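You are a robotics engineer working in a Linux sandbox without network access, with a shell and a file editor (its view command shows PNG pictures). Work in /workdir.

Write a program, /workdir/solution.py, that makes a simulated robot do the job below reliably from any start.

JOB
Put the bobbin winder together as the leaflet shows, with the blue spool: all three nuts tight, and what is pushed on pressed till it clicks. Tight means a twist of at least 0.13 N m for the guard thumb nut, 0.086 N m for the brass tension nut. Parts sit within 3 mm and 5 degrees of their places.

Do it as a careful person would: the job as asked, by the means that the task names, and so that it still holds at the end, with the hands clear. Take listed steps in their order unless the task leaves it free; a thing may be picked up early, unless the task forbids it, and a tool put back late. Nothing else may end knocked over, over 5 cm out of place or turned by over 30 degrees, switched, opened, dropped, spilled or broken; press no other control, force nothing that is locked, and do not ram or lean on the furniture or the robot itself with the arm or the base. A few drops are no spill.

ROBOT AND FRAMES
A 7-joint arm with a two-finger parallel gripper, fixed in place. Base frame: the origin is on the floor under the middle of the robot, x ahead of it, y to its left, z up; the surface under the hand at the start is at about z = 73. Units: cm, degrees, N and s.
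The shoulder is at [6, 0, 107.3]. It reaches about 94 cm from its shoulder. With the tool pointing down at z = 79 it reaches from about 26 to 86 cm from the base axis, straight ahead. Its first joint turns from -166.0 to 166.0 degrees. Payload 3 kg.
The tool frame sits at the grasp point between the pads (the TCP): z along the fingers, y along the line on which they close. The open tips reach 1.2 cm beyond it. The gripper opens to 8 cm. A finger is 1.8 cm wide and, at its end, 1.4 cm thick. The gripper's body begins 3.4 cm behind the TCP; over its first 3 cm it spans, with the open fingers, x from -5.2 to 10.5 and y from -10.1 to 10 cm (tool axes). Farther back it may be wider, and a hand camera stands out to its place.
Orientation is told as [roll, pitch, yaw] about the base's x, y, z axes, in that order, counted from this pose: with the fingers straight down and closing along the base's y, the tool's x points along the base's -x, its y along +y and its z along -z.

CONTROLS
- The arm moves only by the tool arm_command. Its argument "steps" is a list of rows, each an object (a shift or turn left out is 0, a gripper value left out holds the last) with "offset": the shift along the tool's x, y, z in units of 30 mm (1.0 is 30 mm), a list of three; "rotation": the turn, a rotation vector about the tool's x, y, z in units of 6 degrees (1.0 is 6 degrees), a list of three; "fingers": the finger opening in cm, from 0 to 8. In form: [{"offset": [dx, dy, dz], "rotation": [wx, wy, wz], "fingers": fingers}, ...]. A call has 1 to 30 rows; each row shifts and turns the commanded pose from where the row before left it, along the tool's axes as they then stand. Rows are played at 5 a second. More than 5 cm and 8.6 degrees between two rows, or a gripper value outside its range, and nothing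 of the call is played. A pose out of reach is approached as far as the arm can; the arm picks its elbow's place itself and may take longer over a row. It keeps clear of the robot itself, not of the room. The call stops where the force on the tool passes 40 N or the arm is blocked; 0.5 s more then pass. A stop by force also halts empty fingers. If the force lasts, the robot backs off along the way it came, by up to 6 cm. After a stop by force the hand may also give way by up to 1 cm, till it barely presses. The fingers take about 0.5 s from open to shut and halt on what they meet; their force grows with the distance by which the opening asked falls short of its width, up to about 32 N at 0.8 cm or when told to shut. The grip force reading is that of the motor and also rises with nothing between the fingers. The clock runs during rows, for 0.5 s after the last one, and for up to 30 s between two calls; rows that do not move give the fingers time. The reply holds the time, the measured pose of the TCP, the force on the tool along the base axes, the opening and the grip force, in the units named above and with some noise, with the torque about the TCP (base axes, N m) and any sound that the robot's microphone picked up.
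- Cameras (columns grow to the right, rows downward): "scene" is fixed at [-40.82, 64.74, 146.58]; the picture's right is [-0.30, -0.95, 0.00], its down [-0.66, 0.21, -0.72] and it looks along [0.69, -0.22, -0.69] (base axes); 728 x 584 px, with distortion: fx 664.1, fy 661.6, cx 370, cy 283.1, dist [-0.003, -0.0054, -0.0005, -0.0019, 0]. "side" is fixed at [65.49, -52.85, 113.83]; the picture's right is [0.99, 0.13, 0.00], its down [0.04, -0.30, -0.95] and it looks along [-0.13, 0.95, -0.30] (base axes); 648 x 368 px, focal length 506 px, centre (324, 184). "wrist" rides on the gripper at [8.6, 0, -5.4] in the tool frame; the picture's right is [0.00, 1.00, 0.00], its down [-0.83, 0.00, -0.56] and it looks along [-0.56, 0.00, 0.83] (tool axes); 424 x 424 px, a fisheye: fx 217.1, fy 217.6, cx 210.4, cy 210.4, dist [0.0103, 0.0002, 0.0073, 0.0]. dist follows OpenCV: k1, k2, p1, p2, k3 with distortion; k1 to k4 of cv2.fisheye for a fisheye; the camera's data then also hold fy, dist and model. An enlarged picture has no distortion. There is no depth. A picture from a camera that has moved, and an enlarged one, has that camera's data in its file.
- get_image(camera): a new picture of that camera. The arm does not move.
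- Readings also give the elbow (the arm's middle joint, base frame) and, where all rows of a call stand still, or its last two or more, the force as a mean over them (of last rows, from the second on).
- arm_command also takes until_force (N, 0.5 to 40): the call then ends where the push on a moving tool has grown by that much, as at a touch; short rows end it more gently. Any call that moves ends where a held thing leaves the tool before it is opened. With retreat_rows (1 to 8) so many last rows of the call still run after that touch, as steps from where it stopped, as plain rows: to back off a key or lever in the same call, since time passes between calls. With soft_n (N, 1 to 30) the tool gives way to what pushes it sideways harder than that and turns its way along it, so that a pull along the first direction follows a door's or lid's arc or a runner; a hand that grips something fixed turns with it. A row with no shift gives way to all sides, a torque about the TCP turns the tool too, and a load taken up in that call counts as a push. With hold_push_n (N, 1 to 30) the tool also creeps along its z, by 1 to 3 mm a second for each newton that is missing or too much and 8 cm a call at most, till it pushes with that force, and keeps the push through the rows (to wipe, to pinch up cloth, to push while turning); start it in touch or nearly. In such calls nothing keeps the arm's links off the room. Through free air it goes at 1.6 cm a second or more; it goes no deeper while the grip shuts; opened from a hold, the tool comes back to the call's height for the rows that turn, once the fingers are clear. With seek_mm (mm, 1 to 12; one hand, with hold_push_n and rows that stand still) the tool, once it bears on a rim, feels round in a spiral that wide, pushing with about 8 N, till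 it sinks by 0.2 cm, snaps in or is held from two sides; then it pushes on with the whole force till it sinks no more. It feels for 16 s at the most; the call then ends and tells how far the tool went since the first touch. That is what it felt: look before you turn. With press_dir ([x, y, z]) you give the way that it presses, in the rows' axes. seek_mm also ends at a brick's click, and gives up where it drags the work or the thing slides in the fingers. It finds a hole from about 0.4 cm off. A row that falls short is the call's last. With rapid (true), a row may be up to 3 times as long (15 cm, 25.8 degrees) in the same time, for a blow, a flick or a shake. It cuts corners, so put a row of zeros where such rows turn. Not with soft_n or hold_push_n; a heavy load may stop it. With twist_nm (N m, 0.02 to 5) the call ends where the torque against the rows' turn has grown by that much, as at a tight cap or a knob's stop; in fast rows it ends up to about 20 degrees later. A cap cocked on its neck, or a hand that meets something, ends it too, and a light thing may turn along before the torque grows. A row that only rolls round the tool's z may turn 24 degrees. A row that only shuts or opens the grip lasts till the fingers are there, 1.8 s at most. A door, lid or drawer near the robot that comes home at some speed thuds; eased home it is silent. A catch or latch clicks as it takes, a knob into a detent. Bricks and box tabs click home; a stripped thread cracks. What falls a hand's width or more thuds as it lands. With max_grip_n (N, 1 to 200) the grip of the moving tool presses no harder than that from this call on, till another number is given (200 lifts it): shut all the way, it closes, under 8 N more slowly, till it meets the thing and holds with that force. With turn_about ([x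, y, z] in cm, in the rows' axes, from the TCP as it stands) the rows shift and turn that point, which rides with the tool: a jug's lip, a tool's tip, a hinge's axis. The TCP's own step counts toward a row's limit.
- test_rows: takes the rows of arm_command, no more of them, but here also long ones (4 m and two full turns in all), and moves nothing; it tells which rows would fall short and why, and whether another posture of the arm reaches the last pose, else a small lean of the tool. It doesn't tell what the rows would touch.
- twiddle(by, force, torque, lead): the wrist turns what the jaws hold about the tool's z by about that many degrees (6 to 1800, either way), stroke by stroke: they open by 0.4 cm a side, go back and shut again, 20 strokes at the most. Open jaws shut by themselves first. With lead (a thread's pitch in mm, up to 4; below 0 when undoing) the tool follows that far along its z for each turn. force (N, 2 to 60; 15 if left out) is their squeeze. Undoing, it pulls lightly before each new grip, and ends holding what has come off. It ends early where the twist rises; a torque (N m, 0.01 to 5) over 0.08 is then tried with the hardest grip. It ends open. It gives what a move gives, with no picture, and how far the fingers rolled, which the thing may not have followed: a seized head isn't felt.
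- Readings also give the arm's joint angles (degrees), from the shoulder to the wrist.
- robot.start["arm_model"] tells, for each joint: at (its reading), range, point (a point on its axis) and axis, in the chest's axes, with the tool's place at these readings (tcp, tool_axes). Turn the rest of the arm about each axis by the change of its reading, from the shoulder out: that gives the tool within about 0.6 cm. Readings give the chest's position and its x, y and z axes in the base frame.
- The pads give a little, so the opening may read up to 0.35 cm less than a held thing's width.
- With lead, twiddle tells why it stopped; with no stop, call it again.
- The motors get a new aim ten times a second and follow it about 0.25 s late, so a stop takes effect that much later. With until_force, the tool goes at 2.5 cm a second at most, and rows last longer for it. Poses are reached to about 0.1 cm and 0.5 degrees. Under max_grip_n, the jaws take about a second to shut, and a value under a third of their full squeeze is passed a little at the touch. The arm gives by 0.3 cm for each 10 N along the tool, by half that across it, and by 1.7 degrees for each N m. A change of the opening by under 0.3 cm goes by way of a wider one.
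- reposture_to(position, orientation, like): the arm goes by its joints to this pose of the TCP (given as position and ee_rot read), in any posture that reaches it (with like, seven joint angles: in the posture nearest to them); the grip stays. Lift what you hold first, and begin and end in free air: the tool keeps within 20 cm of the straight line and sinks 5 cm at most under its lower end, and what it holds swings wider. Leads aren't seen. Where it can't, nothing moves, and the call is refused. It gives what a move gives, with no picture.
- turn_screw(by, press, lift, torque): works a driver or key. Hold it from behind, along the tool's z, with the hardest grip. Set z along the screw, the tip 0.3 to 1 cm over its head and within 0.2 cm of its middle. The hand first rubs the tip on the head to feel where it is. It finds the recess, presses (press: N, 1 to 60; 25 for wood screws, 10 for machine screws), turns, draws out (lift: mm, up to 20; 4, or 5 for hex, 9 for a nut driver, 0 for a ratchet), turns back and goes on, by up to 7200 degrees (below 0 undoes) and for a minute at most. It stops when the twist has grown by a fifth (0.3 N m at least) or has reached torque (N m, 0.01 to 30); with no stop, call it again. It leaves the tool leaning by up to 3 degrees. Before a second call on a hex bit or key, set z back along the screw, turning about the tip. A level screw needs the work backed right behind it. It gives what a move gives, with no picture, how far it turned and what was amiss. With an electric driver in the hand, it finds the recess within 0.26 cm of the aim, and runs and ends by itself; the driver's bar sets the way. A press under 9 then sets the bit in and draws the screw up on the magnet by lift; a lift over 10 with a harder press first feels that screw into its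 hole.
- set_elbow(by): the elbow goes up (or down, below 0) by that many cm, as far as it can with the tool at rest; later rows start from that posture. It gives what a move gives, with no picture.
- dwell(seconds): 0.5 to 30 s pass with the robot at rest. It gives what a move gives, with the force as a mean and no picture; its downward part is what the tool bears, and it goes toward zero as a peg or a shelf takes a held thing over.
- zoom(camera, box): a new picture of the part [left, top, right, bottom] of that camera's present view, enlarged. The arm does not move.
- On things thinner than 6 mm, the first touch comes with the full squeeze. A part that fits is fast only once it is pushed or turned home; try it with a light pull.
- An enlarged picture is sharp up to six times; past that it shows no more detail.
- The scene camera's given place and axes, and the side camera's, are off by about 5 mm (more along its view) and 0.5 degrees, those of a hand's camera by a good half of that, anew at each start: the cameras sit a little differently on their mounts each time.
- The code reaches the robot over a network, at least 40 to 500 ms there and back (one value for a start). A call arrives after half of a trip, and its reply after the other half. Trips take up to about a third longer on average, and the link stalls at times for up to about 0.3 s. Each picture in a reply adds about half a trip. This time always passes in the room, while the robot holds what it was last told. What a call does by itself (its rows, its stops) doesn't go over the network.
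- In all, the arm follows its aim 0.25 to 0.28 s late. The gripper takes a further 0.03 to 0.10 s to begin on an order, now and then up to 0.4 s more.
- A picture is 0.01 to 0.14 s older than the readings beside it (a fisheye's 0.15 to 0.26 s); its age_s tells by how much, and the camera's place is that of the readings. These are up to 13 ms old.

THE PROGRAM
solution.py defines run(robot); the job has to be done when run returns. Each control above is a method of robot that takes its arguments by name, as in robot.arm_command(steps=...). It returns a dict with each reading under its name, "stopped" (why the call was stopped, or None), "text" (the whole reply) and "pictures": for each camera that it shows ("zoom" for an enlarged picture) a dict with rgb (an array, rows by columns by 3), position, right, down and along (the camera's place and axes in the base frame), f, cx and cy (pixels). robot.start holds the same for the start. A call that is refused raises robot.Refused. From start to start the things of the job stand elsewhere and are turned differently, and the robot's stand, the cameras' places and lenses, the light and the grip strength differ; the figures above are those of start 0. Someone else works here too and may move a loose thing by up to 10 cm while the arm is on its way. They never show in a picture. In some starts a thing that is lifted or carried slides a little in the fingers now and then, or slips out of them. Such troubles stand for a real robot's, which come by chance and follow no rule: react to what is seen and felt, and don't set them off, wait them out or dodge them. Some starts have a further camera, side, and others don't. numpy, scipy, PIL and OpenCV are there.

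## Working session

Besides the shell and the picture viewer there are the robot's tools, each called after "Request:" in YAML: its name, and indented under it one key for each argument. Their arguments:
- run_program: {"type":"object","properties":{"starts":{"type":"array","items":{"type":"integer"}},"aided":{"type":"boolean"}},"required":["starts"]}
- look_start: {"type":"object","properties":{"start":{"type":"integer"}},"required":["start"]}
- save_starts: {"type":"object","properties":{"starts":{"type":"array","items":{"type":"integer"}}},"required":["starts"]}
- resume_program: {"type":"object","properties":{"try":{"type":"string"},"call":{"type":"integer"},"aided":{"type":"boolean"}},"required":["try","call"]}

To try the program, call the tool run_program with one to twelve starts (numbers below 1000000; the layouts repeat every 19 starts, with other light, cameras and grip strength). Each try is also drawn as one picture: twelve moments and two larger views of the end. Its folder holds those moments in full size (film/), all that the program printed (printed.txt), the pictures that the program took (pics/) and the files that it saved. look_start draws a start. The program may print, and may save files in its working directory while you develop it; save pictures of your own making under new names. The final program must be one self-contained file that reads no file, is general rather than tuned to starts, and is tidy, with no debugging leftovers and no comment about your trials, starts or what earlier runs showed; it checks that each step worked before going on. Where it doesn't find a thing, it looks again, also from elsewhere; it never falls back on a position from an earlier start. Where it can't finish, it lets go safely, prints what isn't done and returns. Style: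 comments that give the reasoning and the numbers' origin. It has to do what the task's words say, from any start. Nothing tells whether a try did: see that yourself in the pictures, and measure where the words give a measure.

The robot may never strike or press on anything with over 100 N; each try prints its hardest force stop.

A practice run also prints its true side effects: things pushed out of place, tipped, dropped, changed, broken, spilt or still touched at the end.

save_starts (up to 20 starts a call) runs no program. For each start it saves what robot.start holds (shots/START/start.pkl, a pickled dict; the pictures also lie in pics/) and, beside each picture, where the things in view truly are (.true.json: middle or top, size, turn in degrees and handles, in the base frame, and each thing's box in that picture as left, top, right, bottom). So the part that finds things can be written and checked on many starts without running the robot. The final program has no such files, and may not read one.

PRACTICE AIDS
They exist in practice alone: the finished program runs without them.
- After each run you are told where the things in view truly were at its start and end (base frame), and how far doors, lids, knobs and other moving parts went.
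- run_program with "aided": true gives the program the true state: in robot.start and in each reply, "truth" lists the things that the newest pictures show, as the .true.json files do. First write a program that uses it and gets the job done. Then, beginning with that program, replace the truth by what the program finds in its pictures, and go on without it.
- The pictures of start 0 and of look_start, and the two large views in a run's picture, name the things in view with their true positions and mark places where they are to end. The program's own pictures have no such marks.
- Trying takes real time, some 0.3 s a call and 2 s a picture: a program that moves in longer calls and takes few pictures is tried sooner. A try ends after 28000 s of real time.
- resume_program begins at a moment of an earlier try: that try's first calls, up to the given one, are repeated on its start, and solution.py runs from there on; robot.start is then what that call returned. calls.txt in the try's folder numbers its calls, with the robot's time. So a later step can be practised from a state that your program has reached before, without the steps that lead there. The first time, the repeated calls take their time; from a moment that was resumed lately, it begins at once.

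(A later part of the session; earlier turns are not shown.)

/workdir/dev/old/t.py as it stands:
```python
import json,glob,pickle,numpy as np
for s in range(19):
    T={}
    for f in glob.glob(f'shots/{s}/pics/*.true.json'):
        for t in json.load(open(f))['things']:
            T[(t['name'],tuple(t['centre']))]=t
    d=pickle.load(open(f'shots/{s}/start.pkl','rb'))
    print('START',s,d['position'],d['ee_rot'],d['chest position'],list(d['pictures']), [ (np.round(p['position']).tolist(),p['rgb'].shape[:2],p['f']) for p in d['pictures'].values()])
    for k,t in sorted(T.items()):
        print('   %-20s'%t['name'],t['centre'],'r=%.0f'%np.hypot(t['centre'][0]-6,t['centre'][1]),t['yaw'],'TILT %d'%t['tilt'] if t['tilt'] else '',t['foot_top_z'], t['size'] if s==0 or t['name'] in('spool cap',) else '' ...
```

```bash
cd /workdir; cat src/e_arm.py
```

```text
# ----------------------------------------------------------------------------------------------
# Moving the arm.
# ----------------------------------------------------------------------------------------------

ROW_SHIFT, ROW_TURN = 4.5, 8.0      # a little under the 5 cm and 8.6 degrees that a row may have
ROWS_A_CALL = 30
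# Joint 7 ends at -209 and 119 degrees and reads about azimuth - yaw, so the hand's yaw counted
# from the arm's direction (its twist) can run from -119 to 209. Near the ends the arm swings its elbow aside.
TWIST_RANGE = (-105.0, 195.0)
STRAIGHT_WRIST = 15.0               # bent by less than this, the wrist makes joints 5 and 7 spin


class Stuck(Exception):
    """An attempt didn't work; the message says why."""


class NoRoom(Stuck):
    """The hand can't go where it was meant to, and hasn't moved."""


class Missing(Stuck):
    """A part has been sought everywhere in vain, so there is no point in another attempt."""


def hand_pose(p, yaw, lean=0.0):
    """The tool pointing down at a yaw; `lean` swings the fingers away from the camera's side."""
    return Pose(p, turn(Z * yaw) @ TOOL_DOWN @ turn(-Y * lean))


def posture(tool):
    """With the elbow up: the arm's stretch from shoulder to wrist, the hand's twist and the wrist's downward bend.
    The lengths are those in robot.start['arm_model']: upper arm 32.7, forearm 39.3 with its axis 12 degrees off,
    then 8.8 out to joint 7's axis and 20.7 along it to the TCP."""
    hub = tool.p - 20.7 * tool.axis - SHOULDER
    forearm, side = unit(hub), unit(cross(Z, hub))
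    for _ in range(3):
        out = unit(forearm - (forearm @ tool.axis) * tool.axis)
        wrist = hub - 8.8 * out
        stretch = norm(wrist)
        droop = np.degrees(np.arccos(np.clip((stretch ** 2 + 39.3 ** 2 - 32.7 ** 2) / (2 * stretch * 39.3), -1, 1)))
        forearm = turn((droop + 12.1) * side) @ wrist / stretch
    bend = bearing((forearm @ tool.axis, cross(forearm, tool.axis) @ side))
    return stretch, wrap(bearing(-out @ tool.R), np.mean(TWIST_RANGE)), bend


def twist_and_tilt(tool):
    """A tool's turn about itself and the rotation vector of its tilt, both counted from the arm's direction."""
    R = turn(-Z * azimuth(tool.p)) @ tool.R
    tilt = swing(-Z, R[:, 2])
    return wrap(bearing(-(tilt.T @ R)[:, 0]), posture(tool)[1]), turn_vector(tilt)


def within_reach(tool, spare=0.0):
    """A quick guess at whether the arm reaches a pose with some cm to spare; test_rows has the last word."""
    return 27.0 < posture(tool)[0] < 32.7 + 39.3 - spare


def easy_twist(tool):
    return TWIST_RANGE[0] <= posture(tool)[1] <= TWIST_RANGE[1]


def between(a, b, share):
    return Pose(a.p + share * (b.p - a.p), turn(share * turn_vector(b.R @ a.R.T)) @ a.R)


def straight(a, b, step=ROW_SHIFT):
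    """Poses along the straight way from a to b, without a."""
    count = int(max(norm(b.p - a.p) / step, norm(turn_vector(b.R @ a.R.T)) / ROW_TURN)) + 1
    return [between(a, b, s) for s in np.arange(1, count + 1) / count]


def arc(a, b):
    """Poses from a to b round the robot, turning the hand the way that joint 7 allows. A wrist that is nearly
    straight may come out on its far side when the tilt changes, so it is bent back the way it came."""
    def way(first, last):
        def at(s):
            direction, r, z, twist, *tilt = first + s * (last - first)
            return Pose(flat(SHOULDER) + r * heading(direction) + z * Z,
                        turn(Z * direction) @ turn(tilt) @ turn(Z * twist) @ TOOL_DOWN)

        probes = [at(s) for s in np.linspace(0, 1, 13)]
        longest = max(max(norm(v.p - u.p) / ROW_SHIFT, norm(turn_vector(v.R @ u.R.T)) / ROW_TURN)
                      for u, v in zip(probes, probes[1:]))
        count = int(12 * longest) + 1
        return [at(s) for s in np.arange(1, count + 1) / count]

    start, end = [np.array([azimuth(t.p), radius(t.p), t.p[2], twist, *tilt])
                  for t in (a, b) for twist, tilt in [twist_and_tilt(t)]]
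    end[0] = wrap(end[0], start[0])
    poses = way(start, end)
    if norm(end[4:] - start[4:]) < 15 or min(posture(pose)[2] for pose in [a, *poses]) > STRAIGHT_WRIST:
        return poses
    upright = [np.array([stop[0], min(stop[1], 68.0), *stop[2:4], 0, 0, 0]) for stop in (start, end)]
    return way(start, upright[0]) + way(*upright) + way(upright[1], end)


def rows_along(start, poses):
    return [{'offset': (before.local(after.p) / 3).round(6).tolist(),
             'rotation': (turn_vector(before.R.T @ after.R) / 6).round(6).tolist()}
            for before, after in zip([start, *poses], poses)]


def tool_pose(reading):
    return Pose(reading['position'],
                Rotation.from_euler('xyz', reading['ee_rot'], degrees=True).as_matrix() @ TOOL_DOWN)


class Arm:
    """The robot's controls in terms of poses, with the newest readings."""

    def __init__(self, robot):
        self.robot, self.reading = robot, robot.start
        self.aim = self.tool            # the pose from which the next row counts, as far as it can be told
        self.lens = Lens(robot.start['pictures']['wrist'], self.tool)
        self.clicked = False

    @property
    def tool(self):
        return tool_pose(self.reading)

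    @property
    def gap(self):
        return self.reading['finger_gap']

    @property
    def strained(self):
        """Whether the wrist is far from its usual posture, in which joint 5 reads about 0 and joint 6 about 50."""
        return abs(self.reading['joint angles'][4]) > 75 or self.reading['joint angles'][5] < STRAIGHT_WRIST

    @property
    def backward(self):
        """Whether the shoulder has come round back to front, as it may when the upper arm passes the vertical.
        Joint 3 then no longer reads about 0, and joint 1 comes to its end before the table does."""
        return abs(self.reading['joint angles'][2]) > 90

    def command(self, rows, **options):
        """Plays rows. Returns why they were stopped, or None."""
        try:
            self.reading = self.robot.arm_command(steps=rows, **options)
        except self.robot.Refused as why:       # the rows before fell short, so the next pose is too far
            raise Stuck(f'the arm could not go on ({why})') from None
        heard = ' '.join(line for line in self.reading['text'].splitlines() if 'heard' in line)
        self.clicked = (self.clicked or 'snap' in heard or 'click' in heard) and 'pop' not in heard
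        self.aim = self.tool
        return self.reading['stopped']

    def follow(self, poses, fingers=None, rest=0, fingers_from=0, **options):
        """Moves through the poses and stands still for `rest` rows; the fingers move at the row
        `fingers_from`. Returns why it stopped, or None."""
        poses = [*poses, *[poses[-1] if poses else self.aim] * rest]
        for first in range(0, len(poses), ROWS_A_CALL):
            part = poses[first:first + ROWS_A_CALL]
            rows = rows_along(self.aim, part)
            if fingers is not None and first <= fingers_from < first + len(rows):
                rows[fingers_from - first]['fingers'] = float(np.clip(fingers, 0, 8))
            if self.command(rows, **options):
                break
            # The arm scatters by about 0.5 mm round its aim at each move, so only half of a small miss is real.
            if norm(self.tool.p - part[-1].p) < 0.25 and not {'soft_n', 'hold_push_n'} & set(options):
                self.aim = between(part[-1], self.tool, 0.5)
        return self.reading['stopped']

    def line(self, goal, step=ROW_SHIFT, **options):
        return self.follow(straight(self.aim, goal, step), **options)

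    def shut(self, rest=2, **options):
        """Shuts the fingers. The jolt of their touch may stop the call, which leaves them slack."""
        if self.follow([], 0.0, rest, **options):
            self.follow([], 0.0, rest)

    def shut_slowly(self):
        """The fingers are slow under a limit of less than 8 N; 200 N lifts the limit again."""
        self.shut(8, max_grip_n=4.0)
        self.shut(max_grip_n=200.0)

    def roll(self, by, **options):
        """Rolls the tool about itself, clockwise as seen from behind, in rows of up to 24 degrees."""
        count = int(abs(by) / 23.9) + 1
        return self.command([{'rotation': [0.0, 0.0, float(by) / count / 6]}] * count, **options)

    def raise_elbow(self):
        """An elbow that has swung aside stays there, and the forearm then comes near the leaflet."""
        hub = self.tool((0, 0, -20.7)) - SHOULDER
        if abs((np.array(self.reading['elbow']) - SHOULDER) @ unit(cross(Z, hub))) > 9.0 and not self.strained:
            with contextlib.suppress(self.robot.Refused):
                self.reading = self.robot.set_elbow(by=20)
                self.aim = self.tool

    def unwind(self):
        """Takes up the usual posture again. The hand swings wide on the way, so that is done high over the leaflet."""
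        direction = azimuth(self.tool.p)
        high = flat(SHOULDER) + 45 * heading(direction) + Z * (TABLE + 45)
        for point in (flat(self.aim.p) + Z * max(self.aim.p[2], TABLE + 28), high):
            self.line(Pose(point, self.aim.R))
        with contextlib.suppress(self.robot.Refused):
            self.reading = self.robot.reposture_to(position=high.tolist(), orientation=[0.0, 0.0, float(direction)],
                                                   like=[float(direction), 0.0, 0.0, 110.0, 0.0, 70.0, 0.0])
            self.aim = self.tool

    def reaches(self, poses):
        """Whether the robot itself finds a way through the poses; a few long rows stand for them."""
        few = poses[::-1][::len(poses) // ROWS_A_CALL + 1][::-1]
        try:
            return 'every row is in reach' in self.robot.test_rows(steps=rows_along(self.aim, few))['text']
        except self.robot.Refused:      # too long to be tested
            return True

    def look(self, point, half):
        """An enlarged wrist picture that shows `half` cm round a point."""
        box = self.lens.box((self.tool * self.lens.mount).local(point), half)
        return View(self.robot.zoom(camera='wrist', box=box)['pictures']['zoom'], self.lens, self.gap)

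    def viewpoint(self, point, yaw, lean, distance, off_axis=0.0):
        """The tool's pose at which the camera sees a point `off_axis` degrees above its picture's middle."""
        camera = hand_pose((0, 0, 0), yaw, lean) * self.lens.mount
        return hand_pose(point - camera(distance * turn(X * off_axis) @ Z), yaw, lean)
```

```bash
cd /workdir; cat src/i_plans.py; cat /tmp/t.py
```

```text
# ----------------------------------------------------------------------------------------------
# Choosing how to take a part and where to put it. Lower costs are better.
# ----------------------------------------------------------------------------------------------

# `way` is the part's kind, or one of its other ways. `yaw` is about the way the fingers close. `lean` counts
# from the part's axis, but from the vertical in a `rough` grip, which only serves to carry. Where room or reach
# is lacking, the guard is taken off its middle (`shift`), and any part with the pads' edge (`short`) or askew.
Grip = collections.namedtuple('Grip', 'way rough yaw lean shift short skew')
LEANS = (0, 7, 15, 25, 35, 45, 53, 62)
STEEPEST = 56                       # tilted farther than this, the hand meets the table
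HAND_ROOM = 0.3                     # the least that the hand keeps from anything
RELEASE = 0.8                       # how much wider than a part the fingers open to let it go


def bare_grip(thing, grip):
    """The tool's pose for a grip, without regard to what is in the way, and the part's width between the pads."""
    kind, pose, wish = grip.way, thing.pose, heading(grip.yaw)
    if kind.symmetry == 1:
        line = pose.R[:, 1]
    elif 12 < pose.tilt < 168:      # the hand is 20 cm wide, so only a level line leaves it room
        line = unit(cross(Z, pose.axis))
    else:
        line = unit(wish - (wish @ pose.axis) * pose.axis)
    line = turn(Z * grip.skew) @ line * np.sign(line @ wish)
    up = Z if grip.rough else pose.axis
    down = unit((up @ line) * line - up)
    R = np.column_stack([cross(line, down), line, down]) @ turn(-Y * grip.lean)
    pivot, width, skew = pose((grip.shift, 0, kind.pivot)), kind.width, np.radians(abs(grip.skew))
    if kind.symmetry == 1:
        width = (width + 1.4 * np.sin(skew)) / np.cos(skew)
    elif skew:
        across = (pose(thing.shape.corners) - pivot) @ line
        pivot, width = pivot + line * (across.max() + across.min()) / 2, np.ptp(across)
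    return Pose(pivot - (kind.tips + TIP - kind.pivot) * R[:, 2] - grip.short * unit(flat(R[:, 2])), R), width


def pad_cover(thing, grip, tool):
    """The length of the part that the pads cover; their edge may miss a round part's middle by a little."""
    low, high = grip.way.band
    line = tool.local(thing.pose([(grip.shift, 0, z) for z in np.linspace(low, high, 40)]))
    beyond = min(0.1 * grip.way.width, 0.3) * (grip.short > 0)
    covered = (np.abs(line[:, 0]) < 0.85 + beyond) & (line[:, 2] > TIP - PAD) & (line[:, 2] < TIP + beyond)
    return (high - low) * covered.mean()


def take(room, thing, grip, hand_room=HAND_ROOM):
    """(cost, tool's pose, opening) of a grip raised till the fingertips are free, or None if it has no room."""
    options, (lowest, width) = [], bare_grip(thing, grip)
    for opening, cost in ((min(width + 1.6, 8.0), 0.0), (min(width + 0.9, 8.0), 0.5)):
        tool, fingers = lowest, np.vstack([finger_skin(round(gap, 1)) for gap in (opening, min(width + 0.5, 8.0))])
        for _ in range(6):
            lacking = 0.15 - room.clearance(tool(fingers), enough=0.15)
            if lacking < 0.03:
                break
            tool, cost = tool.shifted(Z * lacking), cost + lacking
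        if lacking >= 0.03 or pad_cover(thing, grip, tool) < min(0.35, np.ptp(grip.way.band) / 2):
            continue
        hand = room.clearance(tool(HAND), enough=1.5)
        if hand >= hand_room and within_reach(tool, -0.2):
            beside = room.clearance(tool(fingers) + 0.6 * Z, [thing], 0.7)
            options.append((cost + (1.5 - hand) + 4 * (0.7 - beside), tool, opening))
    return min(options, key=lambda option: option[0], default=None)


def posture_cost(tool):
    """Grows with the tool's tilt, towards the ends of joint 7's range and of the reach, and with a straight wrist."""
    stretch, twist, bend = posture(tool)
    twist = abs(twist - np.mean(TWIST_RANGE)) / (np.ptp(TWIST_RANGE) / 2)
    return (angle_between(tool.axis, -Z) / 15 + twist ** 2 + 20 * max(0.0, twist - 1) + max(0.0, stretch - 70.8)
            + max(0.0, STRAIGHT_WRIST + 5 - bend) / 8)


def cheapest_first(candidates, weigh):
    """Takes (cost so far, item) pairs and yields what `weigh` makes of the items, as (further cost, ...),
    cheapest first. An item is only weighed when it might be the next."""
    waiting = []
    for cost, item in [*sorted(candidates, key=lambda candidate: candidate[0]), (np.inf, None)]:
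        waiting.sort(key=lambda entry: entry[0])
        while waiting and waiting[0][0] <= cost:
            yield waiting.pop(0)[1]
        weighed = item is not None and weigh(item)
        if weighed:
            waiting.append((cost + weighed[0], (item, *weighed[1:])))


def grips(room, thing, most_lean, rough, makeshift):
    """Yields (grip, tool's pose, opening) for the grips that have room, `makeshift` ones included or not."""
    pose, shifts, skews = thing.pose, [0], [0]
    if thing.kind.symmetry == 1:
        yaws, shifts, skews = pose.yaw + np.array([-90, 90]), (0, -2.5, 2.5, -5, 5), (0, -15, 15, -28, 28)
    elif 12 < pose.tilt < 168:
        yaws, skews = bearing(pose.axis) + np.array([-90, 90]), (0, -20, 20, -40, 40, -60, 60, 90)
        if thing.shape is SPOOL_PIN:    # as it swings square between the pads, it would lever the winder aside
            skews = [0]
        if thing.shape is POST:         # at 60 degrees it is squeezed out lengthwise rather than swung square
            skews = [skew for skew in skews if abs(skew) != 60]
    else:
        yaws = np.arange(0, 360, 15)
    leans = {side * lean for lean in LEANS for side in (-1, 1) if lean <= most_lean}
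    choices = itertools.product(thing.kind.ways if rough else [thing.kind], [rough], yaws, leans, shifts,
                                *(((0, 0.5), skews) if makeshift else ([0], [0])))
    tools = {grip: bare_grip(thing, grip)[0] for grip in itertools.starmap(Grip, choices)}
    return cheapest_first([(posture_cost(tool) + abs(grip.lean) / 30 * (not rough) + abs(grip.shift) / 3
                            + 4 * grip.short + abs(grip.skew) / 8, grip) for grip, tool in tools.items()
                           if angle_between(tool.axis, -Z) < STEEPEST and within_reach(tool, -0.3)],
                          lambda grip: take(room, thing, grip))


def gripped(thing, grip, tool):
    """The part's pose in the tool's frame once the pads have centred and squared it. A round part is
    as good one way round as another, so its y is taken to run from pad to pad."""
    hold = tool.inverse() * thing.pose
    if grip.skew or grip.short:
        return hold
    pivot = hold((grip.shift, 0, grip.way.pivot))
    hold = hold.turned(turn_vector(swing(hold.axis, hold.axis * (1, 0, 1))), pivot)
    if thing.kind.symmetry == 1:
        hold = hold.turned(turn_vector(swing(hold.R[:, 1], Y * np.sign(hold.R[1, 1]))), pivot)
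    elif not thing.kind.symmetry:
        hold = Pose(hold.p, np.column_stack([cross(Y, hold.axis), Y, hold.axis]))
    return hold.shifted(-Y * pivot[1])


class Place:
    """Where a part is to be put. Its pose may be turned about the vertical by any of `yaws`, a dict of their
    costs. `depth` is how far it slides onto a pin or into a hole on the way down, or 0 on open ground, and
    `guide` is the shape and pose of what has that pin or hole. A place on the winder is told with the
    pose of its `body`."""

    def __init__(self, pose, yaws, depth=0.0, guide=None, body=None):
        self.pose, self.yaws, self.depth, self.guide, self.body = pose, yaws, depth, guide, body

    def move(self, motion):
        self.pose, self.guide = motion * self.pose, (self.guide[0], motion * self.guide[1])

    def follow(self, body):
        self.move(body * self.body.inverse())
        self.body = body

    def turned(self, thing, yaw):
        return self.pose.turned((self.pose.axis if self.depth else Z) * yaw, self.pose(thing.shape.middle))


ANY_YAW = dict.fromkeys(range(0, 360, 15), 0.0)
CAMERA = np.array([8.6, 0.0, -5.4])


def placings(room, thing, hold, place):
    """Yields (yaw, tool's pose) for the turns of a place at which the part and the hand have room."""
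    def weigh(yaw):
        tool, pose = tools[yaw], place.turned(thing, yaw)
        hand = room.clearance(tool(HAND), [thing], 1.5)
        # On open ground it does no harm if the fingertips touch a little before the part.
        fingers = tool(finger_skin(round(thing.width + RELEASE, 1))) + Z * (0.0 if place.depth else 0.3)
        if hand < HAND_ROOM or room.clearance(fingers, [thing], 0.1) < 0.0:
            return None
        cost = (1.5 - hand) + 4 * (0.6 - room.clearance(fingers + 0.6 * Z, [thing], 0.6))
        if not place.depth:
            return (cost, tool) if room.vacant(pose(thing.shape.points), thing) else None
        eye, mouth = tool(CAMERA) + Z * (place.depth + 2.0), pose((0, 0, place.depth + 0.1))[None]
        return cost + 1.5 * any(shape.hides(at.local(mouth), at.local(eye), 0.3).any()
                                for shape, at in room.solids([thing]) if shape.distance(at.local(mouth)) > 0.5), tool

    tools = {yaw: place.turned(thing, yaw) * hold.inverse() for yaw in place.yaws}
    return cheapest_first([(place.yaws[yaw] + posture_cost(tool), yaw) for yaw, tool in tools.items()
                           if (place.depth or angle_between(tool.axis, -Z) < STEEPEST) and within_reach(tool)
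                           and within_reach(tool.shifted(Z * (place.depth + 4)))], weigh)


def seat(room, step):
    """A step's place. One on another part goes by where that part was seen to be."""
    pose, guide = step.seat, (BODY_TOP, room.body)
    if step.on:
        base = room.base(step)
        pose = base.pose * Pose(Z * (step.seat.p[2] + step.short - base.pose.p[2]))
        guide = (base.shape, room.body * base.pose)
    yaws = dict.fromkeys(range(0, 360, 360 // step.kind.symmetry), 0.0) if step.kind.symmetry else ANY_YAW
    return Place(room.body * pose, yaws, step.depth, guide, room.body)


def open_spots(room, thing, count=10):
    """Level spots well within reach with room all round, the nearest first and none close to another."""
    spots = room.table([(x, y, 0) for x in np.arange(-54, 55, 2) for y in np.arange(-20, 21, 2)])
    around = np.vstack([circle(0, 0, 0, r, 0.8)[0] for r in np.linspace(0.5, min(thing.shape.size + 1.5, 4.0), 4)])
    chosen = []
    for spot in sorted(spots, key=lambda spot: norm(flat(spot - thing.middle)) + abs(radius(spot) - 60)):
        spot = flat(spot) + Z * room.ground(spot)
        apart = all(norm(spot - other) > 4.5 for other in chosen)
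        if 45 < radius(spot) < 72 and apart and room.vacant(spot + around, thing):
            chosen.append(spot)
            if len(chosen) == count:
                break
    return chosen


def upright_rests(room, thing, step):
    """Places where a part can stand while the hand takes a better grip."""
    if thing.shape in SPIGOTS:
        others = [other.pose.p for other in room.loose if other is not thing and not other.lost]
        holes = [perch for perch in room.perches(thing.kind) if all(norm(other - perch.p) > 2.0 for other in others)]
        places = [Place(room.body * step.seat, ANY_YAW, step.depth, (BODY_TOP, room.body), room.body)]
        places += [Place(hole, ANY_YAW, step.depth, (SOCKET, hole.shifted(-Z * SOCKET_FLOOR))) for hole in holes]
        return [place for place in places if radius(place.pose.p) < 77]
    # Set down at the twist that it will have on the body, a guard can be taken with any grip that serves there.
    twist = room.body.yaw - azimuth(room.body.p)
    yaws = {yaw: abs(wrap(yaw)) / 40 for yaw in ANY_YAW} if thing.kind.symmetry else ANY_YAW
    return [Place(standing(spot, azimuth(spot) + twist), yaws) for spot in open_spots(room, thing)]


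def lying(shape, R, spot):
    """The pose at which a shape that is turned by R touches the ground over a spot."""
    pose = Pose((0, 0, 0), R)
    return pose.shifted(spot - flat(pose(shape.middle)) - Z * shape.lowest(pose))


def righting_tilts(thing):
    """Tilts from which a fallen part topples nearer to upright than it is, with 12 degrees to spare; the best first."""
    if thing.kind.symmetry or thing.shape in SPIGOTS:
        return []
    rests, tilts = toppling(thing.shape), []
    for rest in resting_tilts(thing.shape):
        if rest < thing.pose.tilt - 30:
            limit = np.flatnonzero(rests == rest)[-1] - 12
            tilts += [(rest + limit) / 2, limit]
    return tilts


def tilted_rests(room, thing, tilt):
    """Places for a part at a tilt about the line between the pads."""
    return [Place(lying(thing.shape, turn(Y * side * tilt), spot), ANY_YAW)
            for spot in open_spots(room, thing, 4) for side in (-1, 1)]


def nearer_rests(room, thing):
    """Places for a part just as it lies. With its top towards the robot, the hand can best lean over it."""
    return [Place(lying(thing.shape, turn(Z * (azimuth(spot) + 180 - bearing(thing.pose.axis))) @ thing.pose.R, spot),
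                  {yaw: abs(wrap(yaw)) / 20 * (45 < thing.pose.tilt < 168) for yaw in ANY_YAW})
            for spot in open_spots(room, thing)]


# The part's pose (one that is alike at both ends may be seen the other way up), how it is taken, where it
# goes (None for its seat) and the tool's pose there.
Move = collections.namedtuple('Move', 'pose grip tool place there')


@contextlib.contextmanager
def supposing(thing, pose):
    """Plans as if a thing were elsewhere."""
    known, thing.pose = thing.pose, pose
    try:
        yield
    finally:
        thing.pose = known


def best_move(room, thing, step, regripped, approve, carry=True):
    """The best approved way to get a part nearer to its seat, or None: straight there; else to stand somewhere
    for a better grip; else to be turned over; else to be carried to where one of these will work."""
    poses = [thing.pose]
    if thing.either_way:
        poses.append(flipped(thing.shape, thing.pose))
        poses = sorted((pose for pose in poses if pose.tilt < 110),
                       key=lambda pose: pose.axis @ heading(azimuth(pose.p)))

    @functools.cache
    def leads_on(place, yaw):
        pose = place.turned(thing, yaw)
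        same = norm(pose(thing.shape.middle) - thing.middle) < 3.0 and angle_between(pose.axis, thing.pose.axis) < 20
        if same or leads_on.cache_info().currsize > 12:     # each of these looks ahead takes seconds
            return False
        with supposing(thing, pose):
            return best_move(room, thing, step, True, lambda move: True, False) is not None

    def first(find_places, most_lean, rough=False, carrying=False):
        for pose in poses:
            with supposing(thing, pose):
                places, hopeless = None, set()
                for grip, tool, _ in grips(room, thing, most_lean, rough, carrying):
                    places = find_places() if places is None else places
                    hold = tool.inverse() * pose if carrying else gripped(thing, grip, tool)
                    thing.width = bare_grip(thing, grip)[1]
                    for place in places:
                        # What a lean allows at a place doesn't depend on the side from which a round part was taken.
                        alike = place, grip.way, round(bearing(hold.axis[[0, 2]]) / 4)
                        if alike in hopeless and not carrying and not thing.kind.symmetry:
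                            continue
                        yaw, there = next((found for found in itertools.islice(placings(room, thing, hold, place), 4)
                                           if not carrying or leads_on(place, found[0])), (None, None))
                        if there is None:
                            hopeless.add(alike)
                            continue
                        if carrying:    # the place is told by the hold as the pads leave it, and only one yaw leads on
                            place = Place(there * gripped(thing, grip, tool), {0: 0.0, -15: 5.0, 15: 5.0})
                        move = Move(pose, grip, tool, place, there)
                        if approve(move):
                            return move
        return None

    # The tilt of a small, squat part in the fingers is hard to see, so it should be known from the start.
    if poses[0].tilt < (4 if thing.shape.squat and not thing.kind.symmetry else 12):
        move = first(lambda: [seat(room, step)], 45 if regripped else 15)
        if move:
            return move._replace(place=None)
    move = first(lambda: upright_rests(room, thing, step), 62)
    with supposing(thing, poses[0]):
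        tilts = righting_tilts(thing)
    for tilt in tilts:
        move = move or first(lambda: tilted_rests(room, thing, tilt), 53, rough=True)
    return move or (first(lambda: nearer_rests(room, thing), 53, rough=True, carrying=True) if carry else None)


def nudges(room, thing):
    """Yields the tool's poses at the start and the end of pushes with shut fingers that slide a part to
    where it can be taken."""
    shape, fingers = thing.shape, finger_skin(0.0)
    points, floor = thing.pose(shape.corners) + 0.25 * Z, shape.lowest(thing.pose)
    touching = min(room.clearance(points, [thing]), 0.0) - 0.05

    def behind(way, yaw, lean, aside):
        tool = hand_pose(thing.middle + aside * cross(Z, way), yaw, lean)
        tool = tool.shifted(Z * (floor + 0.15 - tool(fingers)[:, 2].min()) - flat(TIP * tool.axis))
        while shape.distance(thing.pose.local(tool(fingers))).min() < 0.4:
            tool = tool.shifted(-0.2 * way)
        return tool

    def weigh(shift):
        way, shares = unit(shift), np.linspace(0, 1, int(norm(shift)) + 2)
        if any(room.clearance(points + s * shift, [thing], 0.1) < touching for s in shares):
            return None
        tools = [behind(way, bearing(way) + yaw, lean, aside)
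                 for yaw in range(0, 360, 90) for lean in (0, -25, 25, -35, 45) for aside in (0, -0.6, 0.6)]
        for tool in sorted(tools, key=posture_cost):
            path = [tool.shifted(s * shift) for s in shares]
            if all(within_reach(pose, -0.2) and room.clearance(pose(fingers), [thing], 0.1) >= 0.1
                   and room.clearance(pose(HAND), [thing], HAND_ROOM) >= HAND_ROOM for pose in path):
                end = thing.middle + shift
                with supposing(thing, thing.pose.shifted(shift + Z * (room.ground(end) - room.ground(thing.middle)))):
                    return next(grips(room, thing, 53, True, False), None) and (posture_cost(tool), path[0], path[-1])
        return None

    shifts = [length * heading(room.body.yaw + a) for length in (4, 7, 11) for a in range(0, 360, 15)]
    costs = [(norm(shift) / 4 + max(0.0, radius(end) - 65) / 3 + 3 * (room.ground(end) < floor - 1.0), shift)
             for shift in shifts for end in [thing.middle + shift] if room.on_table(end, 6.0)]
    return (found[1:] for found in cheapest_first(costs, weigh))


exec(open('/workdir/dev/rooms.py').read())
import time
room=load_room('034_start144','room5');step=STEPS[5]
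th=next(t for t in room.loose if t.kind is step.kind)
print(th.pose.axis, th.pose.yaw, bearing(th.pose.axis))
th.pose=lying(POST,turn(Z*(-19.4-th.pose.yaw))@th.pose.R,np.array([49.4,38.7,room.level]))
if norm(th.pose.p-[48.77,36.59,73.72])>2: th.pose=th.pose.turned(Z*180,th.middle)
print(desc(th.pose),th.middle)
bm=best_move
def best_move(room,thing,step,re,ap,carry=True):
    t=time.time();r=bm(room,thing,step,re,ap,carry)
    if not carry: print('  ahead',thing.middle.round(1),'axis rel',round(wrap(bearing(thing.pose.axis)-azimuth(thing.middle))),[(g.lean) for g,_,_ in grips(room,thing,62,False,False)],r is not None,'%.2fs'%(time.time()-t))
    return r
t=time.time();m=best_move(room,th,step,True,lambda m:True);print(m and (m.grip[1:],desc(m.place.pose)),time.time()-t)
print([p.round() for p in open_spots(room,th)])
```

```bash
cd /workdir; cat src/k_hands.py
```

```text
# ----------------------------------------------------------------------------------------------
# Taking parts, and putting them down or in.
# ----------------------------------------------------------------------------------------------

GIVE = 0.03         # how far the arm gives for each newton along the tool, as the task says


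def best_fit(views, shape, starts, freedom, reach, doubt=0.0):
    """(agreement with the newest view, pose) of the best fit from several starts. The first wins a near
    tie, and each degree that a fit is tipped from it costs `doubt`."""
    fits = [fit(views, shape, start, freedom, reach) for start in starts]
    marks = [agreement(views, shape, pose)[0] - doubt * angle_between(pose.axis, starts[0].axis) for pose in fits]
    best = fits[int(np.argmax(np.array(marks) + 0.03 * (np.arange(len(marks)) == 0)))]
    return agreement(views[-1:], shape, best)[0], best


def climbed(views, kind, pose, freedom):
    """A better fit near a pose. Among the streaks of polished steel, a fit only finds edges that are very near."""
    for _ in range(4):
        starts = spins(kind, pose) + [pose.shifted(by * pose.axis) for by in (-0.25, 0.25)]
        starts += [pose.turned(by * axis, pose(kind.shape.middle)) for axis in pose.R.T for by in (-6, 6)]
        pose = best_fit(views, kind.shape, starts, freedom, 0.2)[1]
    return pose


def rivals(kind, pose):
    """The starts for a close fit. The streaks on polished steel can catch that of a lying part a few
    degrees beside its outline."""
    yaws = (0, -3, 3) if 45 < pose.tilt < 135 else (0,)
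    return [way.turned(Z * yaw, pose(kind.shape.middle)) for way in spins(kind, pose) for yaw in yaws]


class Hands(Scout):

    def ease(self, goal, step=1.0, force=6.0, **options):
        """A careful straight move through what should be free air."""
        stopped = self.arm.line(goal, step, until_force=force, **options)
        self.check_hold()
        if stopped and norm(self.arm.tool.p - goal.p) > 0.35:
            raise Stuck(f'the hand did not get through ({stopped})')

    def let_go(self, pushing=0.0):
        """Opens the fingers; the thing is loose from then on. Of a hard push all but 6 N is taken off
        first, so that the fingers don't spring down; taking off more might pull a snap out again."""
        arm, thing = self.arm, self.held
        thing.pose, self.held = arm.tool * thing.pose, None
        self.room.loose.append(thing)
        if pushing > 7.0:
            arm.line(arm.aim.shifted(Z * GIVE * (pushing - 6.0)))
        arm.follow([], max(arm.gap + 0.2, thing.width) + RELEASE, rest=2)

    def measure(self, thing, views):
        """Fits a loose part anew. One that stands flat has a known height, which sharpens the rest."""
        room, kind, pose = self.room, thing.kind, thing.pose
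        if agreement(views[-1:], kind.shape, pose)[1] < 15:     # a neighbour hides it from here
            del views[-1]
            return
        floors = [perch.p[2] for perch in room.perches(kind) if norm(perch.p - pose.p) < 0.5]
        footing = min([room.ground(pose.p), *floors], key=lambda z: abs(z - pose.p[2]))
        freedom = SETTLING if pose.tilt > 45 and at_rest(kind.shape, pose) else LEANING
        if pose.tilt < 2.5 and abs(footing - pose.p[2]) < 0.2:
            pose, freedom = standing(flat(pose.p) + Z * footing, pose.yaw), RESTING
            del views[:-1]
        mark, pose = best_fit(views, kind.shape, rivals(kind, pose), freedom, 0.3)
        # Only from so near does a collar, bore or eye tell the ends apart.
        if not (kind.reversible or kind.shape is GUARD or kind.shape in SPIGOTS and pose.tilt < 45):
            other_way = best_fit(views, kind.shape, rivals(kind, flipped(kind.shape, pose)), freedom, 0.3)
            if other_way[0] > mark + 0.1:       # the right end up gains about 0.2
                mark, pose = other_way
        log('MEASURE', kind.name, desc(pose), 'moved', pose.p - thing.pose.p, mark)
        if mark < SEEN:
            del views[:-1]
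            found = recognise([Evidence(views[0], room, [thing])], room, [kind], thing.middle)
            mark, pose = found.get(kind, (0.0, None))
            log('RECOGNISE', mark, pose and desc(pose))
            if mark < LIKELY:
                thing.lost = True
                raise Stuck(f'the {kind.name} is not where it was')
        thing.seen(pose)

    def pick(self, thing, move):
        """Comes down on a part in two stages, looking at each, since it may have been moved meanwhile."""
        arm, room, grip, views = self.arm, self.room, move.grip, []
        thing.pose = move.pose
        _, tool, opening = take(room, thing, grip)
        self.go(tool.shifted(Z * 10), opening, rest=4)
        for next_height, rest in ((4.5, 4), (1.5, 1)):
            TAG[0] = 'pick'
            views.append(self.look(thing.middle, thing.shape.size + 1.0, [thing]))
            self.measure(thing, views)
            taken = take(room, thing, grip, HAND_ROOM / 2)     # or a tight fit would come and go with the noise
            if (taken is None or thing.pose.axis @ move.pose.axis < 0 or norm(taken[1].p - tool.p) > 1.5
                    or norm(turn_vector(taken[1].R @ tool.R.T)) > 15):
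                raise Stuck(f'the {thing.kind.name} lies otherwise than it seemed to')
            _, tool, opening = taken
            arm.line(tool.shifted(Z * (arm.aim.p[2] - tool.p[2])), fingers=opening)
            self.ease(tool.shifted(Z * next_height), 1.5, rest=rest)
        self.ease(tool, 0.5, rest=1)
        if pad_cover(thing, grip, tool) < 0.36:     # a thin part on the ground: feel for the ground
            if arm.line(tool.shifted(-Z * 0.35), 0.05, until_force=2.0):
                arm.line(arm.aim.shifted(Z * 0.08))
        before = arm.tool
        if grip.skew:       # the part has to swing round, and fast fingers would flick it away
            arm.shut_slowly()
        else:
            arm.shut()
        width = bare_grip(thing, grip)[1]
        log('GRIP', thing.kind.name, arm.gap, width, arm.reading['grip_force'], 'miss', before.p - tool.p, arm.tool.p - before.p)
        # The pads give by up to 0.35 cm, and a skewed part turns between them.
        if not (0.15 if grip.skew else max(0.15, width - 0.55)) < arm.gap < width + 0.3:
            arm.follow([], opening, rest=2)
            thing.lost = True
            raise Stuck(f'the fingers missed the {thing.kind.name}')
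        thing.pose, thing.width = gripped(thing, grip, before), width
        room.loose.remove(thing)
        self.held, self.firm_gap, thing.fast = thing, arm.gap, False
        self.ease(arm.aim.shifted(Z * 3.0), force=15.0)
        if arm.reading['ft_force'][2] < -2.8:       # no part weighs more than the readings scatter, by 0.6 N
            self.lower(before)
            thing.lost = True
            raise Stuck(f'more than the {thing.kind.name} came up')

    def see_hold(self, wary=True):
        """Measures how the part sits in the fingers. It may have slid or swung between the pads."""
        arm, thing = self.arm, self.held
        shape, prior = thing.shape, arm.tool * thing.pose
        TAG[0] = 'hold'
        view = self.look(prior(shape.middle), shape.size + 0.6, [thing])
        line, pivot = arm.tool.R[:, 1], prior(Z * thing.kind.pivot)
        starts = spins(thing.kind, prior)
        starts += [prior.shifted(-Z * by) for by in (-0.3, 0.3, 0.6, 1.0, 1.5, 2.0, 2.5) if by < max(shape.size, 2.0)]
        starts += [prior.shifted(unit(cross(line, prior.axis)) * by) for by in (-0.3, 0.3)]
        starts += [prior.turned(line * by, pivot) for by in (-20, -10, 10, 20)]
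        mark, pose = best_fit([view], shape, starts, FREE, 0.2, 0.005 * wary)
        hold = arm.tool.inverse() * pose
        log('HOLD', thing.kind.name, hold(shape.middle) - thing.pose(shape.middle), turn_vector(swing(thing.pose.axis, hold.axis)), mark)
        if mark < SEEN:
            raise Stuck(f'the {thing.kind.name} is not in the fingers as it should be')
        # One picture tells distance and tilt only about as well as they were known before. A fit to an inner
        # ring of polished steel seems much farther, so a wary look drops what no slide downward accounts for.
        middle, ray = pose(shape.middle), unit(pose(shape.middle) - view.camera.p)
        ways = np.vstack([np.column_stack([ray, -Z]), np.diag([0.1, 0.25])])
        farther = np.linalg.lstsq(ways, [*middle - prior(shape.middle), 0, 0], rcond=None)[0][0]
        tipped = turn_vector(swing(prior.axis, pose.axis))
        if norm(tipped) < 4.0:
            pose = pose.turned(-tipped / 2, middle)
        thing.pose = arm.tool.inverse() * pose.shifted(-ray * farther * (0.5 if abs(farther) < 0.25 else wary))

    def see_guide(self, place):
        """Corrects a place by a picture of its pin or hole. Says whether that was to be seen."""
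        shape, guide = place.guide
        TAG[0] = 'guide'
        view = self.look(place.pose(Z * (place.depth - 0.5)), 7.0 if self.held.kind.symmetry == 1 else 2.5, [BODY])
        view.blockers = [blocker for blocker in view.blockers if blocker[0] is not shape]
        seen = fit([view], shape, guide, (0.3, 0.3, 1e-4, 1e-3, 1e-3, 1e-3), 0.4 if shape is SOCKET else 0.15)
        mark, count = agreement([view], shape, seen)
        log('GUIDE', seen.p - guide.p, mark, count)
        if count < 20 or mark < LIKELY:
            return False
        place.move(Pose(seen.p - guide.p))
        return True

    def placing(self, place, above):
        """The yaw of the best way to put the held part at a place that the arm reaches `above` it too."""
        for yaw, tool in placings(self.room, self.held, self.held.pose, place):
            legs = self.route(tool.shifted(Z * above))
            if legs and self.arm.reaches([*sum(legs, []), tool]):
                return yaw
        raise Stuck(f'the {self.held.kind.name} cannot be brought to its place as it is held')

    def tool_for(self, place, yaw):
        return place.turned(self.held, yaw) * self.held.pose.inverse()

    def line_up(self, place, wary):
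        """Brings the held part to just over its pin or hole. Both are measured from one stance, so what
        is left of the camera's error cancels. Returns the part's pose when home."""
        arm, room, thing = self.arm, self.room, self.held
        # The camera looks past the part's edge at about 50 degrees.
        low = place.depth + 1.0 + 0.8 * min(thing.shape.radius, 2.5)
        high = max(low, room.ceiling + 1.5 - thing.shape.lowest(place.pose))

        def approach():
            yaw = self.placing(place, high)
            self.go(self.tool_for(place, yaw).shifted(Z * high), rest=4)
            return yaw, place.body is None or self.see_body(place.pose.p)

        yaw, stands = approach()
        if not stands:
            self.locate_body()
            place.follow(room.body)
            yaw, stands = approach()
        if place.body is not None:
            place.follow(room.body)
        self.ease(self.tool_for(place, yaw).shifted(Z * low), 1.5, rest=4)
        if not self.see_guide(place) and not stands:
            raise Stuck('the winder is not to be seen')
        self.see_hold(wary)
        # The part's turn about itself is only known now, and a swung part needs the hand elsewhere.
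        tools = dict(placings(room, thing, thing.pose, place))
        yaw = min(tools, key=lambda yaw: norm(turn_vector(tools[yaw].R @ arm.tool.R.T)), default=None)
        if yaw is None or norm(turn_vector(tools[yaw].R @ arm.tool.R.T)) > 25:
            raise Stuck(f'the {thing.kind.name} sits otherwise in the fingers than it should')
        home = place.turned(thing, yaw)
        arm.line(tools[yaw].shifted(home.axis * low))
        for above in (1.0, 0.4, 0.3, 0.2):      # each move scatters anew, so a poor one is made again
            goal = tools[yaw].shifted(home.axis * (place.depth + above))
            self.ease(goal, rest=2)
            if above < 1.0 and norm(flat(arm.tool.p - goal.p)) < 0.08:
                break
        log('MISS', (arm.tool * thing.pose).p - home(Z * (place.depth + 0.3)))
        return home

    def height(self, home):
        """How far the held part is from home, by the arm's readings."""
        return home.local((self.arm.tool * self.held.pose).p)[2]

    def push(self, home, force, rows=8, **options):
        inward = (-home.axis @ self.arm.tool.R).round(4).tolist()
        self.arm.follow([], rest=rows, hold_push_n=force, press_dir=inward, **options)
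        log('PUSH', force, self.held and self.height(home))
        self.check_hold()

    def enter(self, home, depth, caught, end):
        """Slides the held part down to `end` above home, giving way sideways so that the chamfer guides it.
        Says whether it got below the height `caught`."""
        arm = self.arm

        def slide():
            goal = arm.aim.shifted(home.axis * (end - self.height(home)))
            arm.line(goal, 0.1 if depth < 2 else 0.2, until_force=3.0, soft_n=2.0)
            log('SLIDE', self.height(home))
            return self.height(home) < caught

        if slide():
            return True
        self.push(home, 4.0, soft_n=2.0)
        if self.height(home) > caught:
            self.push(home, 4.0, 2, seek_mm=3.0)
        return self.height(home) < caught and (self.height(home) < end + 1.0 or slide())

    def thread(self, place, caught, end):
        """Gets the held part onto its pin or into its hole; returns its pose when home."""
        for tries_left in (2, 1, 0):
            try:
                home = self.line_up(place, wary=tries_left != 1)
                if self.enter(home, place.depth, caught, end):
                    return home
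                self.ease(self.arm.aim.shifted(Z * 2.0), force=15.0)
                raise Stuck(f'the {self.held.kind.name} does not go in')
            except Stuck as why:
                log('THREAD', why)
                if not tries_left or self.slipped():
                    raise

    def set_down(self, place, rough):
        """Puts the held part where the hand can take it anew."""
        arm, thing = self.arm, self.held
        if place.depth:     # let go above the ridge that would snap it in
            home = self.thread(place, place.depth - CHAMFER, 0.45)
            self.let_go()
            thing.pose = Pose(home(Z * 0.1), swing(thing.pose.axis, Z) @ thing.pose.R)
        else:
            yaw = self.placing(place, 3.0)
            self.go(self.tool_for(place, yaw).shifted(Z * 3.0), rest=4)
            if not rough:
                with contextlib.suppress(Stuck):
                    self.see_hold()
            self.lower(self.tool_for(place, yaw))
            if not rough:
                thing.pose = standing(flat(thing.pose.p) + Z * place.pose.p[2], thing.pose.yaw)
        self.ease(arm.aim.shifted(Z * 4.0), 1.5)

    def lower(self, tool):
        """Goes down to where the held part should touch the ground, on till it does, and lets go."""
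        arm, thing = self.arm, self.held
        arm.line(tool.shifted(Z * (arm.aim.p[2] - tool.p[2])))
        if not arm.line(tool.shifted(Z * 0.5), 0.5, until_force=2.5):
            arm.line(tool.shifted(-Z * 1.0), 0.1, until_force=2.5)
        self.check_hold()
        self.let_go()
        thing.lost = False

    def nudge(self, thing):
        """Slides a part that no grip reaches out of its corner."""
        for start, end in nudges(self.room, thing):
            legs = self.route(start.shifted(Z * 8))
            if legs and self.arm.reaches([*sum(legs, []), start, end]):
                log('NOTE nudge', thing.kind.name, desc(thing.pose), 'from', desc(start), 'by', end.p - start.p)
                self.go(start.shifted(Z * 8), 0.0)
                self.ease(start.shifted(Z * 1.0), force=4.0)
                self.ease(start, 0.2, 4.0)
                self.arm.line(end, 0.4, until_force=5.0)
                self.arm.line(self.arm.aim.shifted(unit(start.p - end.p) * 0.3))
                thing.pose, thing.lost = thing.pose.shifted(end.p - start.p), True
                return self.ease(self.arm.aim.shifted(Z * 5.0), 1.5)

    def lay_down(self):
        """Puts down a part that may sit anyhow in the fingers. The hand is canted, or a disc could stay on its edge."""
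        arm, room, thing = self.arm, self.room, self.held
        thing.pose = thing.pose.shifted(Z * thing.shape.size)       # it may hang that much lower
        self.firm_gap, hanging = 0.0, self.bulk()[:, 2].max()
        with supposing(thing, arm.tool * thing.pose):
            spots = open_spots(room, thing)
        for spot, twist, cant in itertools.product(spots, (0, 90, -90), (15, -15)):
            tool = hand_pose(spot + Z * (TIP + 1.0), azimuth(spot) + twist) * Pose((0, 0, 0), turn(X * cant))
            above = tool.shifted(Z * (hanging + 1.0))
            if room.clearance(tool(np.vstack([HAND, finger_skin(4.0)]))) > 0.1 and self.route(above):
                log('NOTE lay down', thing.kind.name, spot, twist, cant)
                self.go(above)
                arm.line(tool, 0.2, until_force=2.0)
                thing.pose = arm.tool.inverse() * standing(spot, 0.0)
                self.let_go()
                return self.ease(arm.aim.shifted(Z * 6.0), 1.5)

    def put_aside(self):
        """Frees the hand of a part that could not be fitted, on the nearest open spot."""
        arm, room, thing = self.arm, self.room, self.held
        with supposing(thing, arm.tool * thing.pose):
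            places = [] if self.slipped() else nearer_rests(room, thing)
        for place in places:
            if self.held and not self.slipped():
                with contextlib.suppress(Stuck):
                    self.set_down(place, True)
        if self.slipped():
            thing.either_way = thing.kind.reversible
        if self.held and not self.dropped():
            with contextlib.suppress(Stuck):
                self.lay_down()
        if self.held:
            self.let_go()
        thing.lost = True
```

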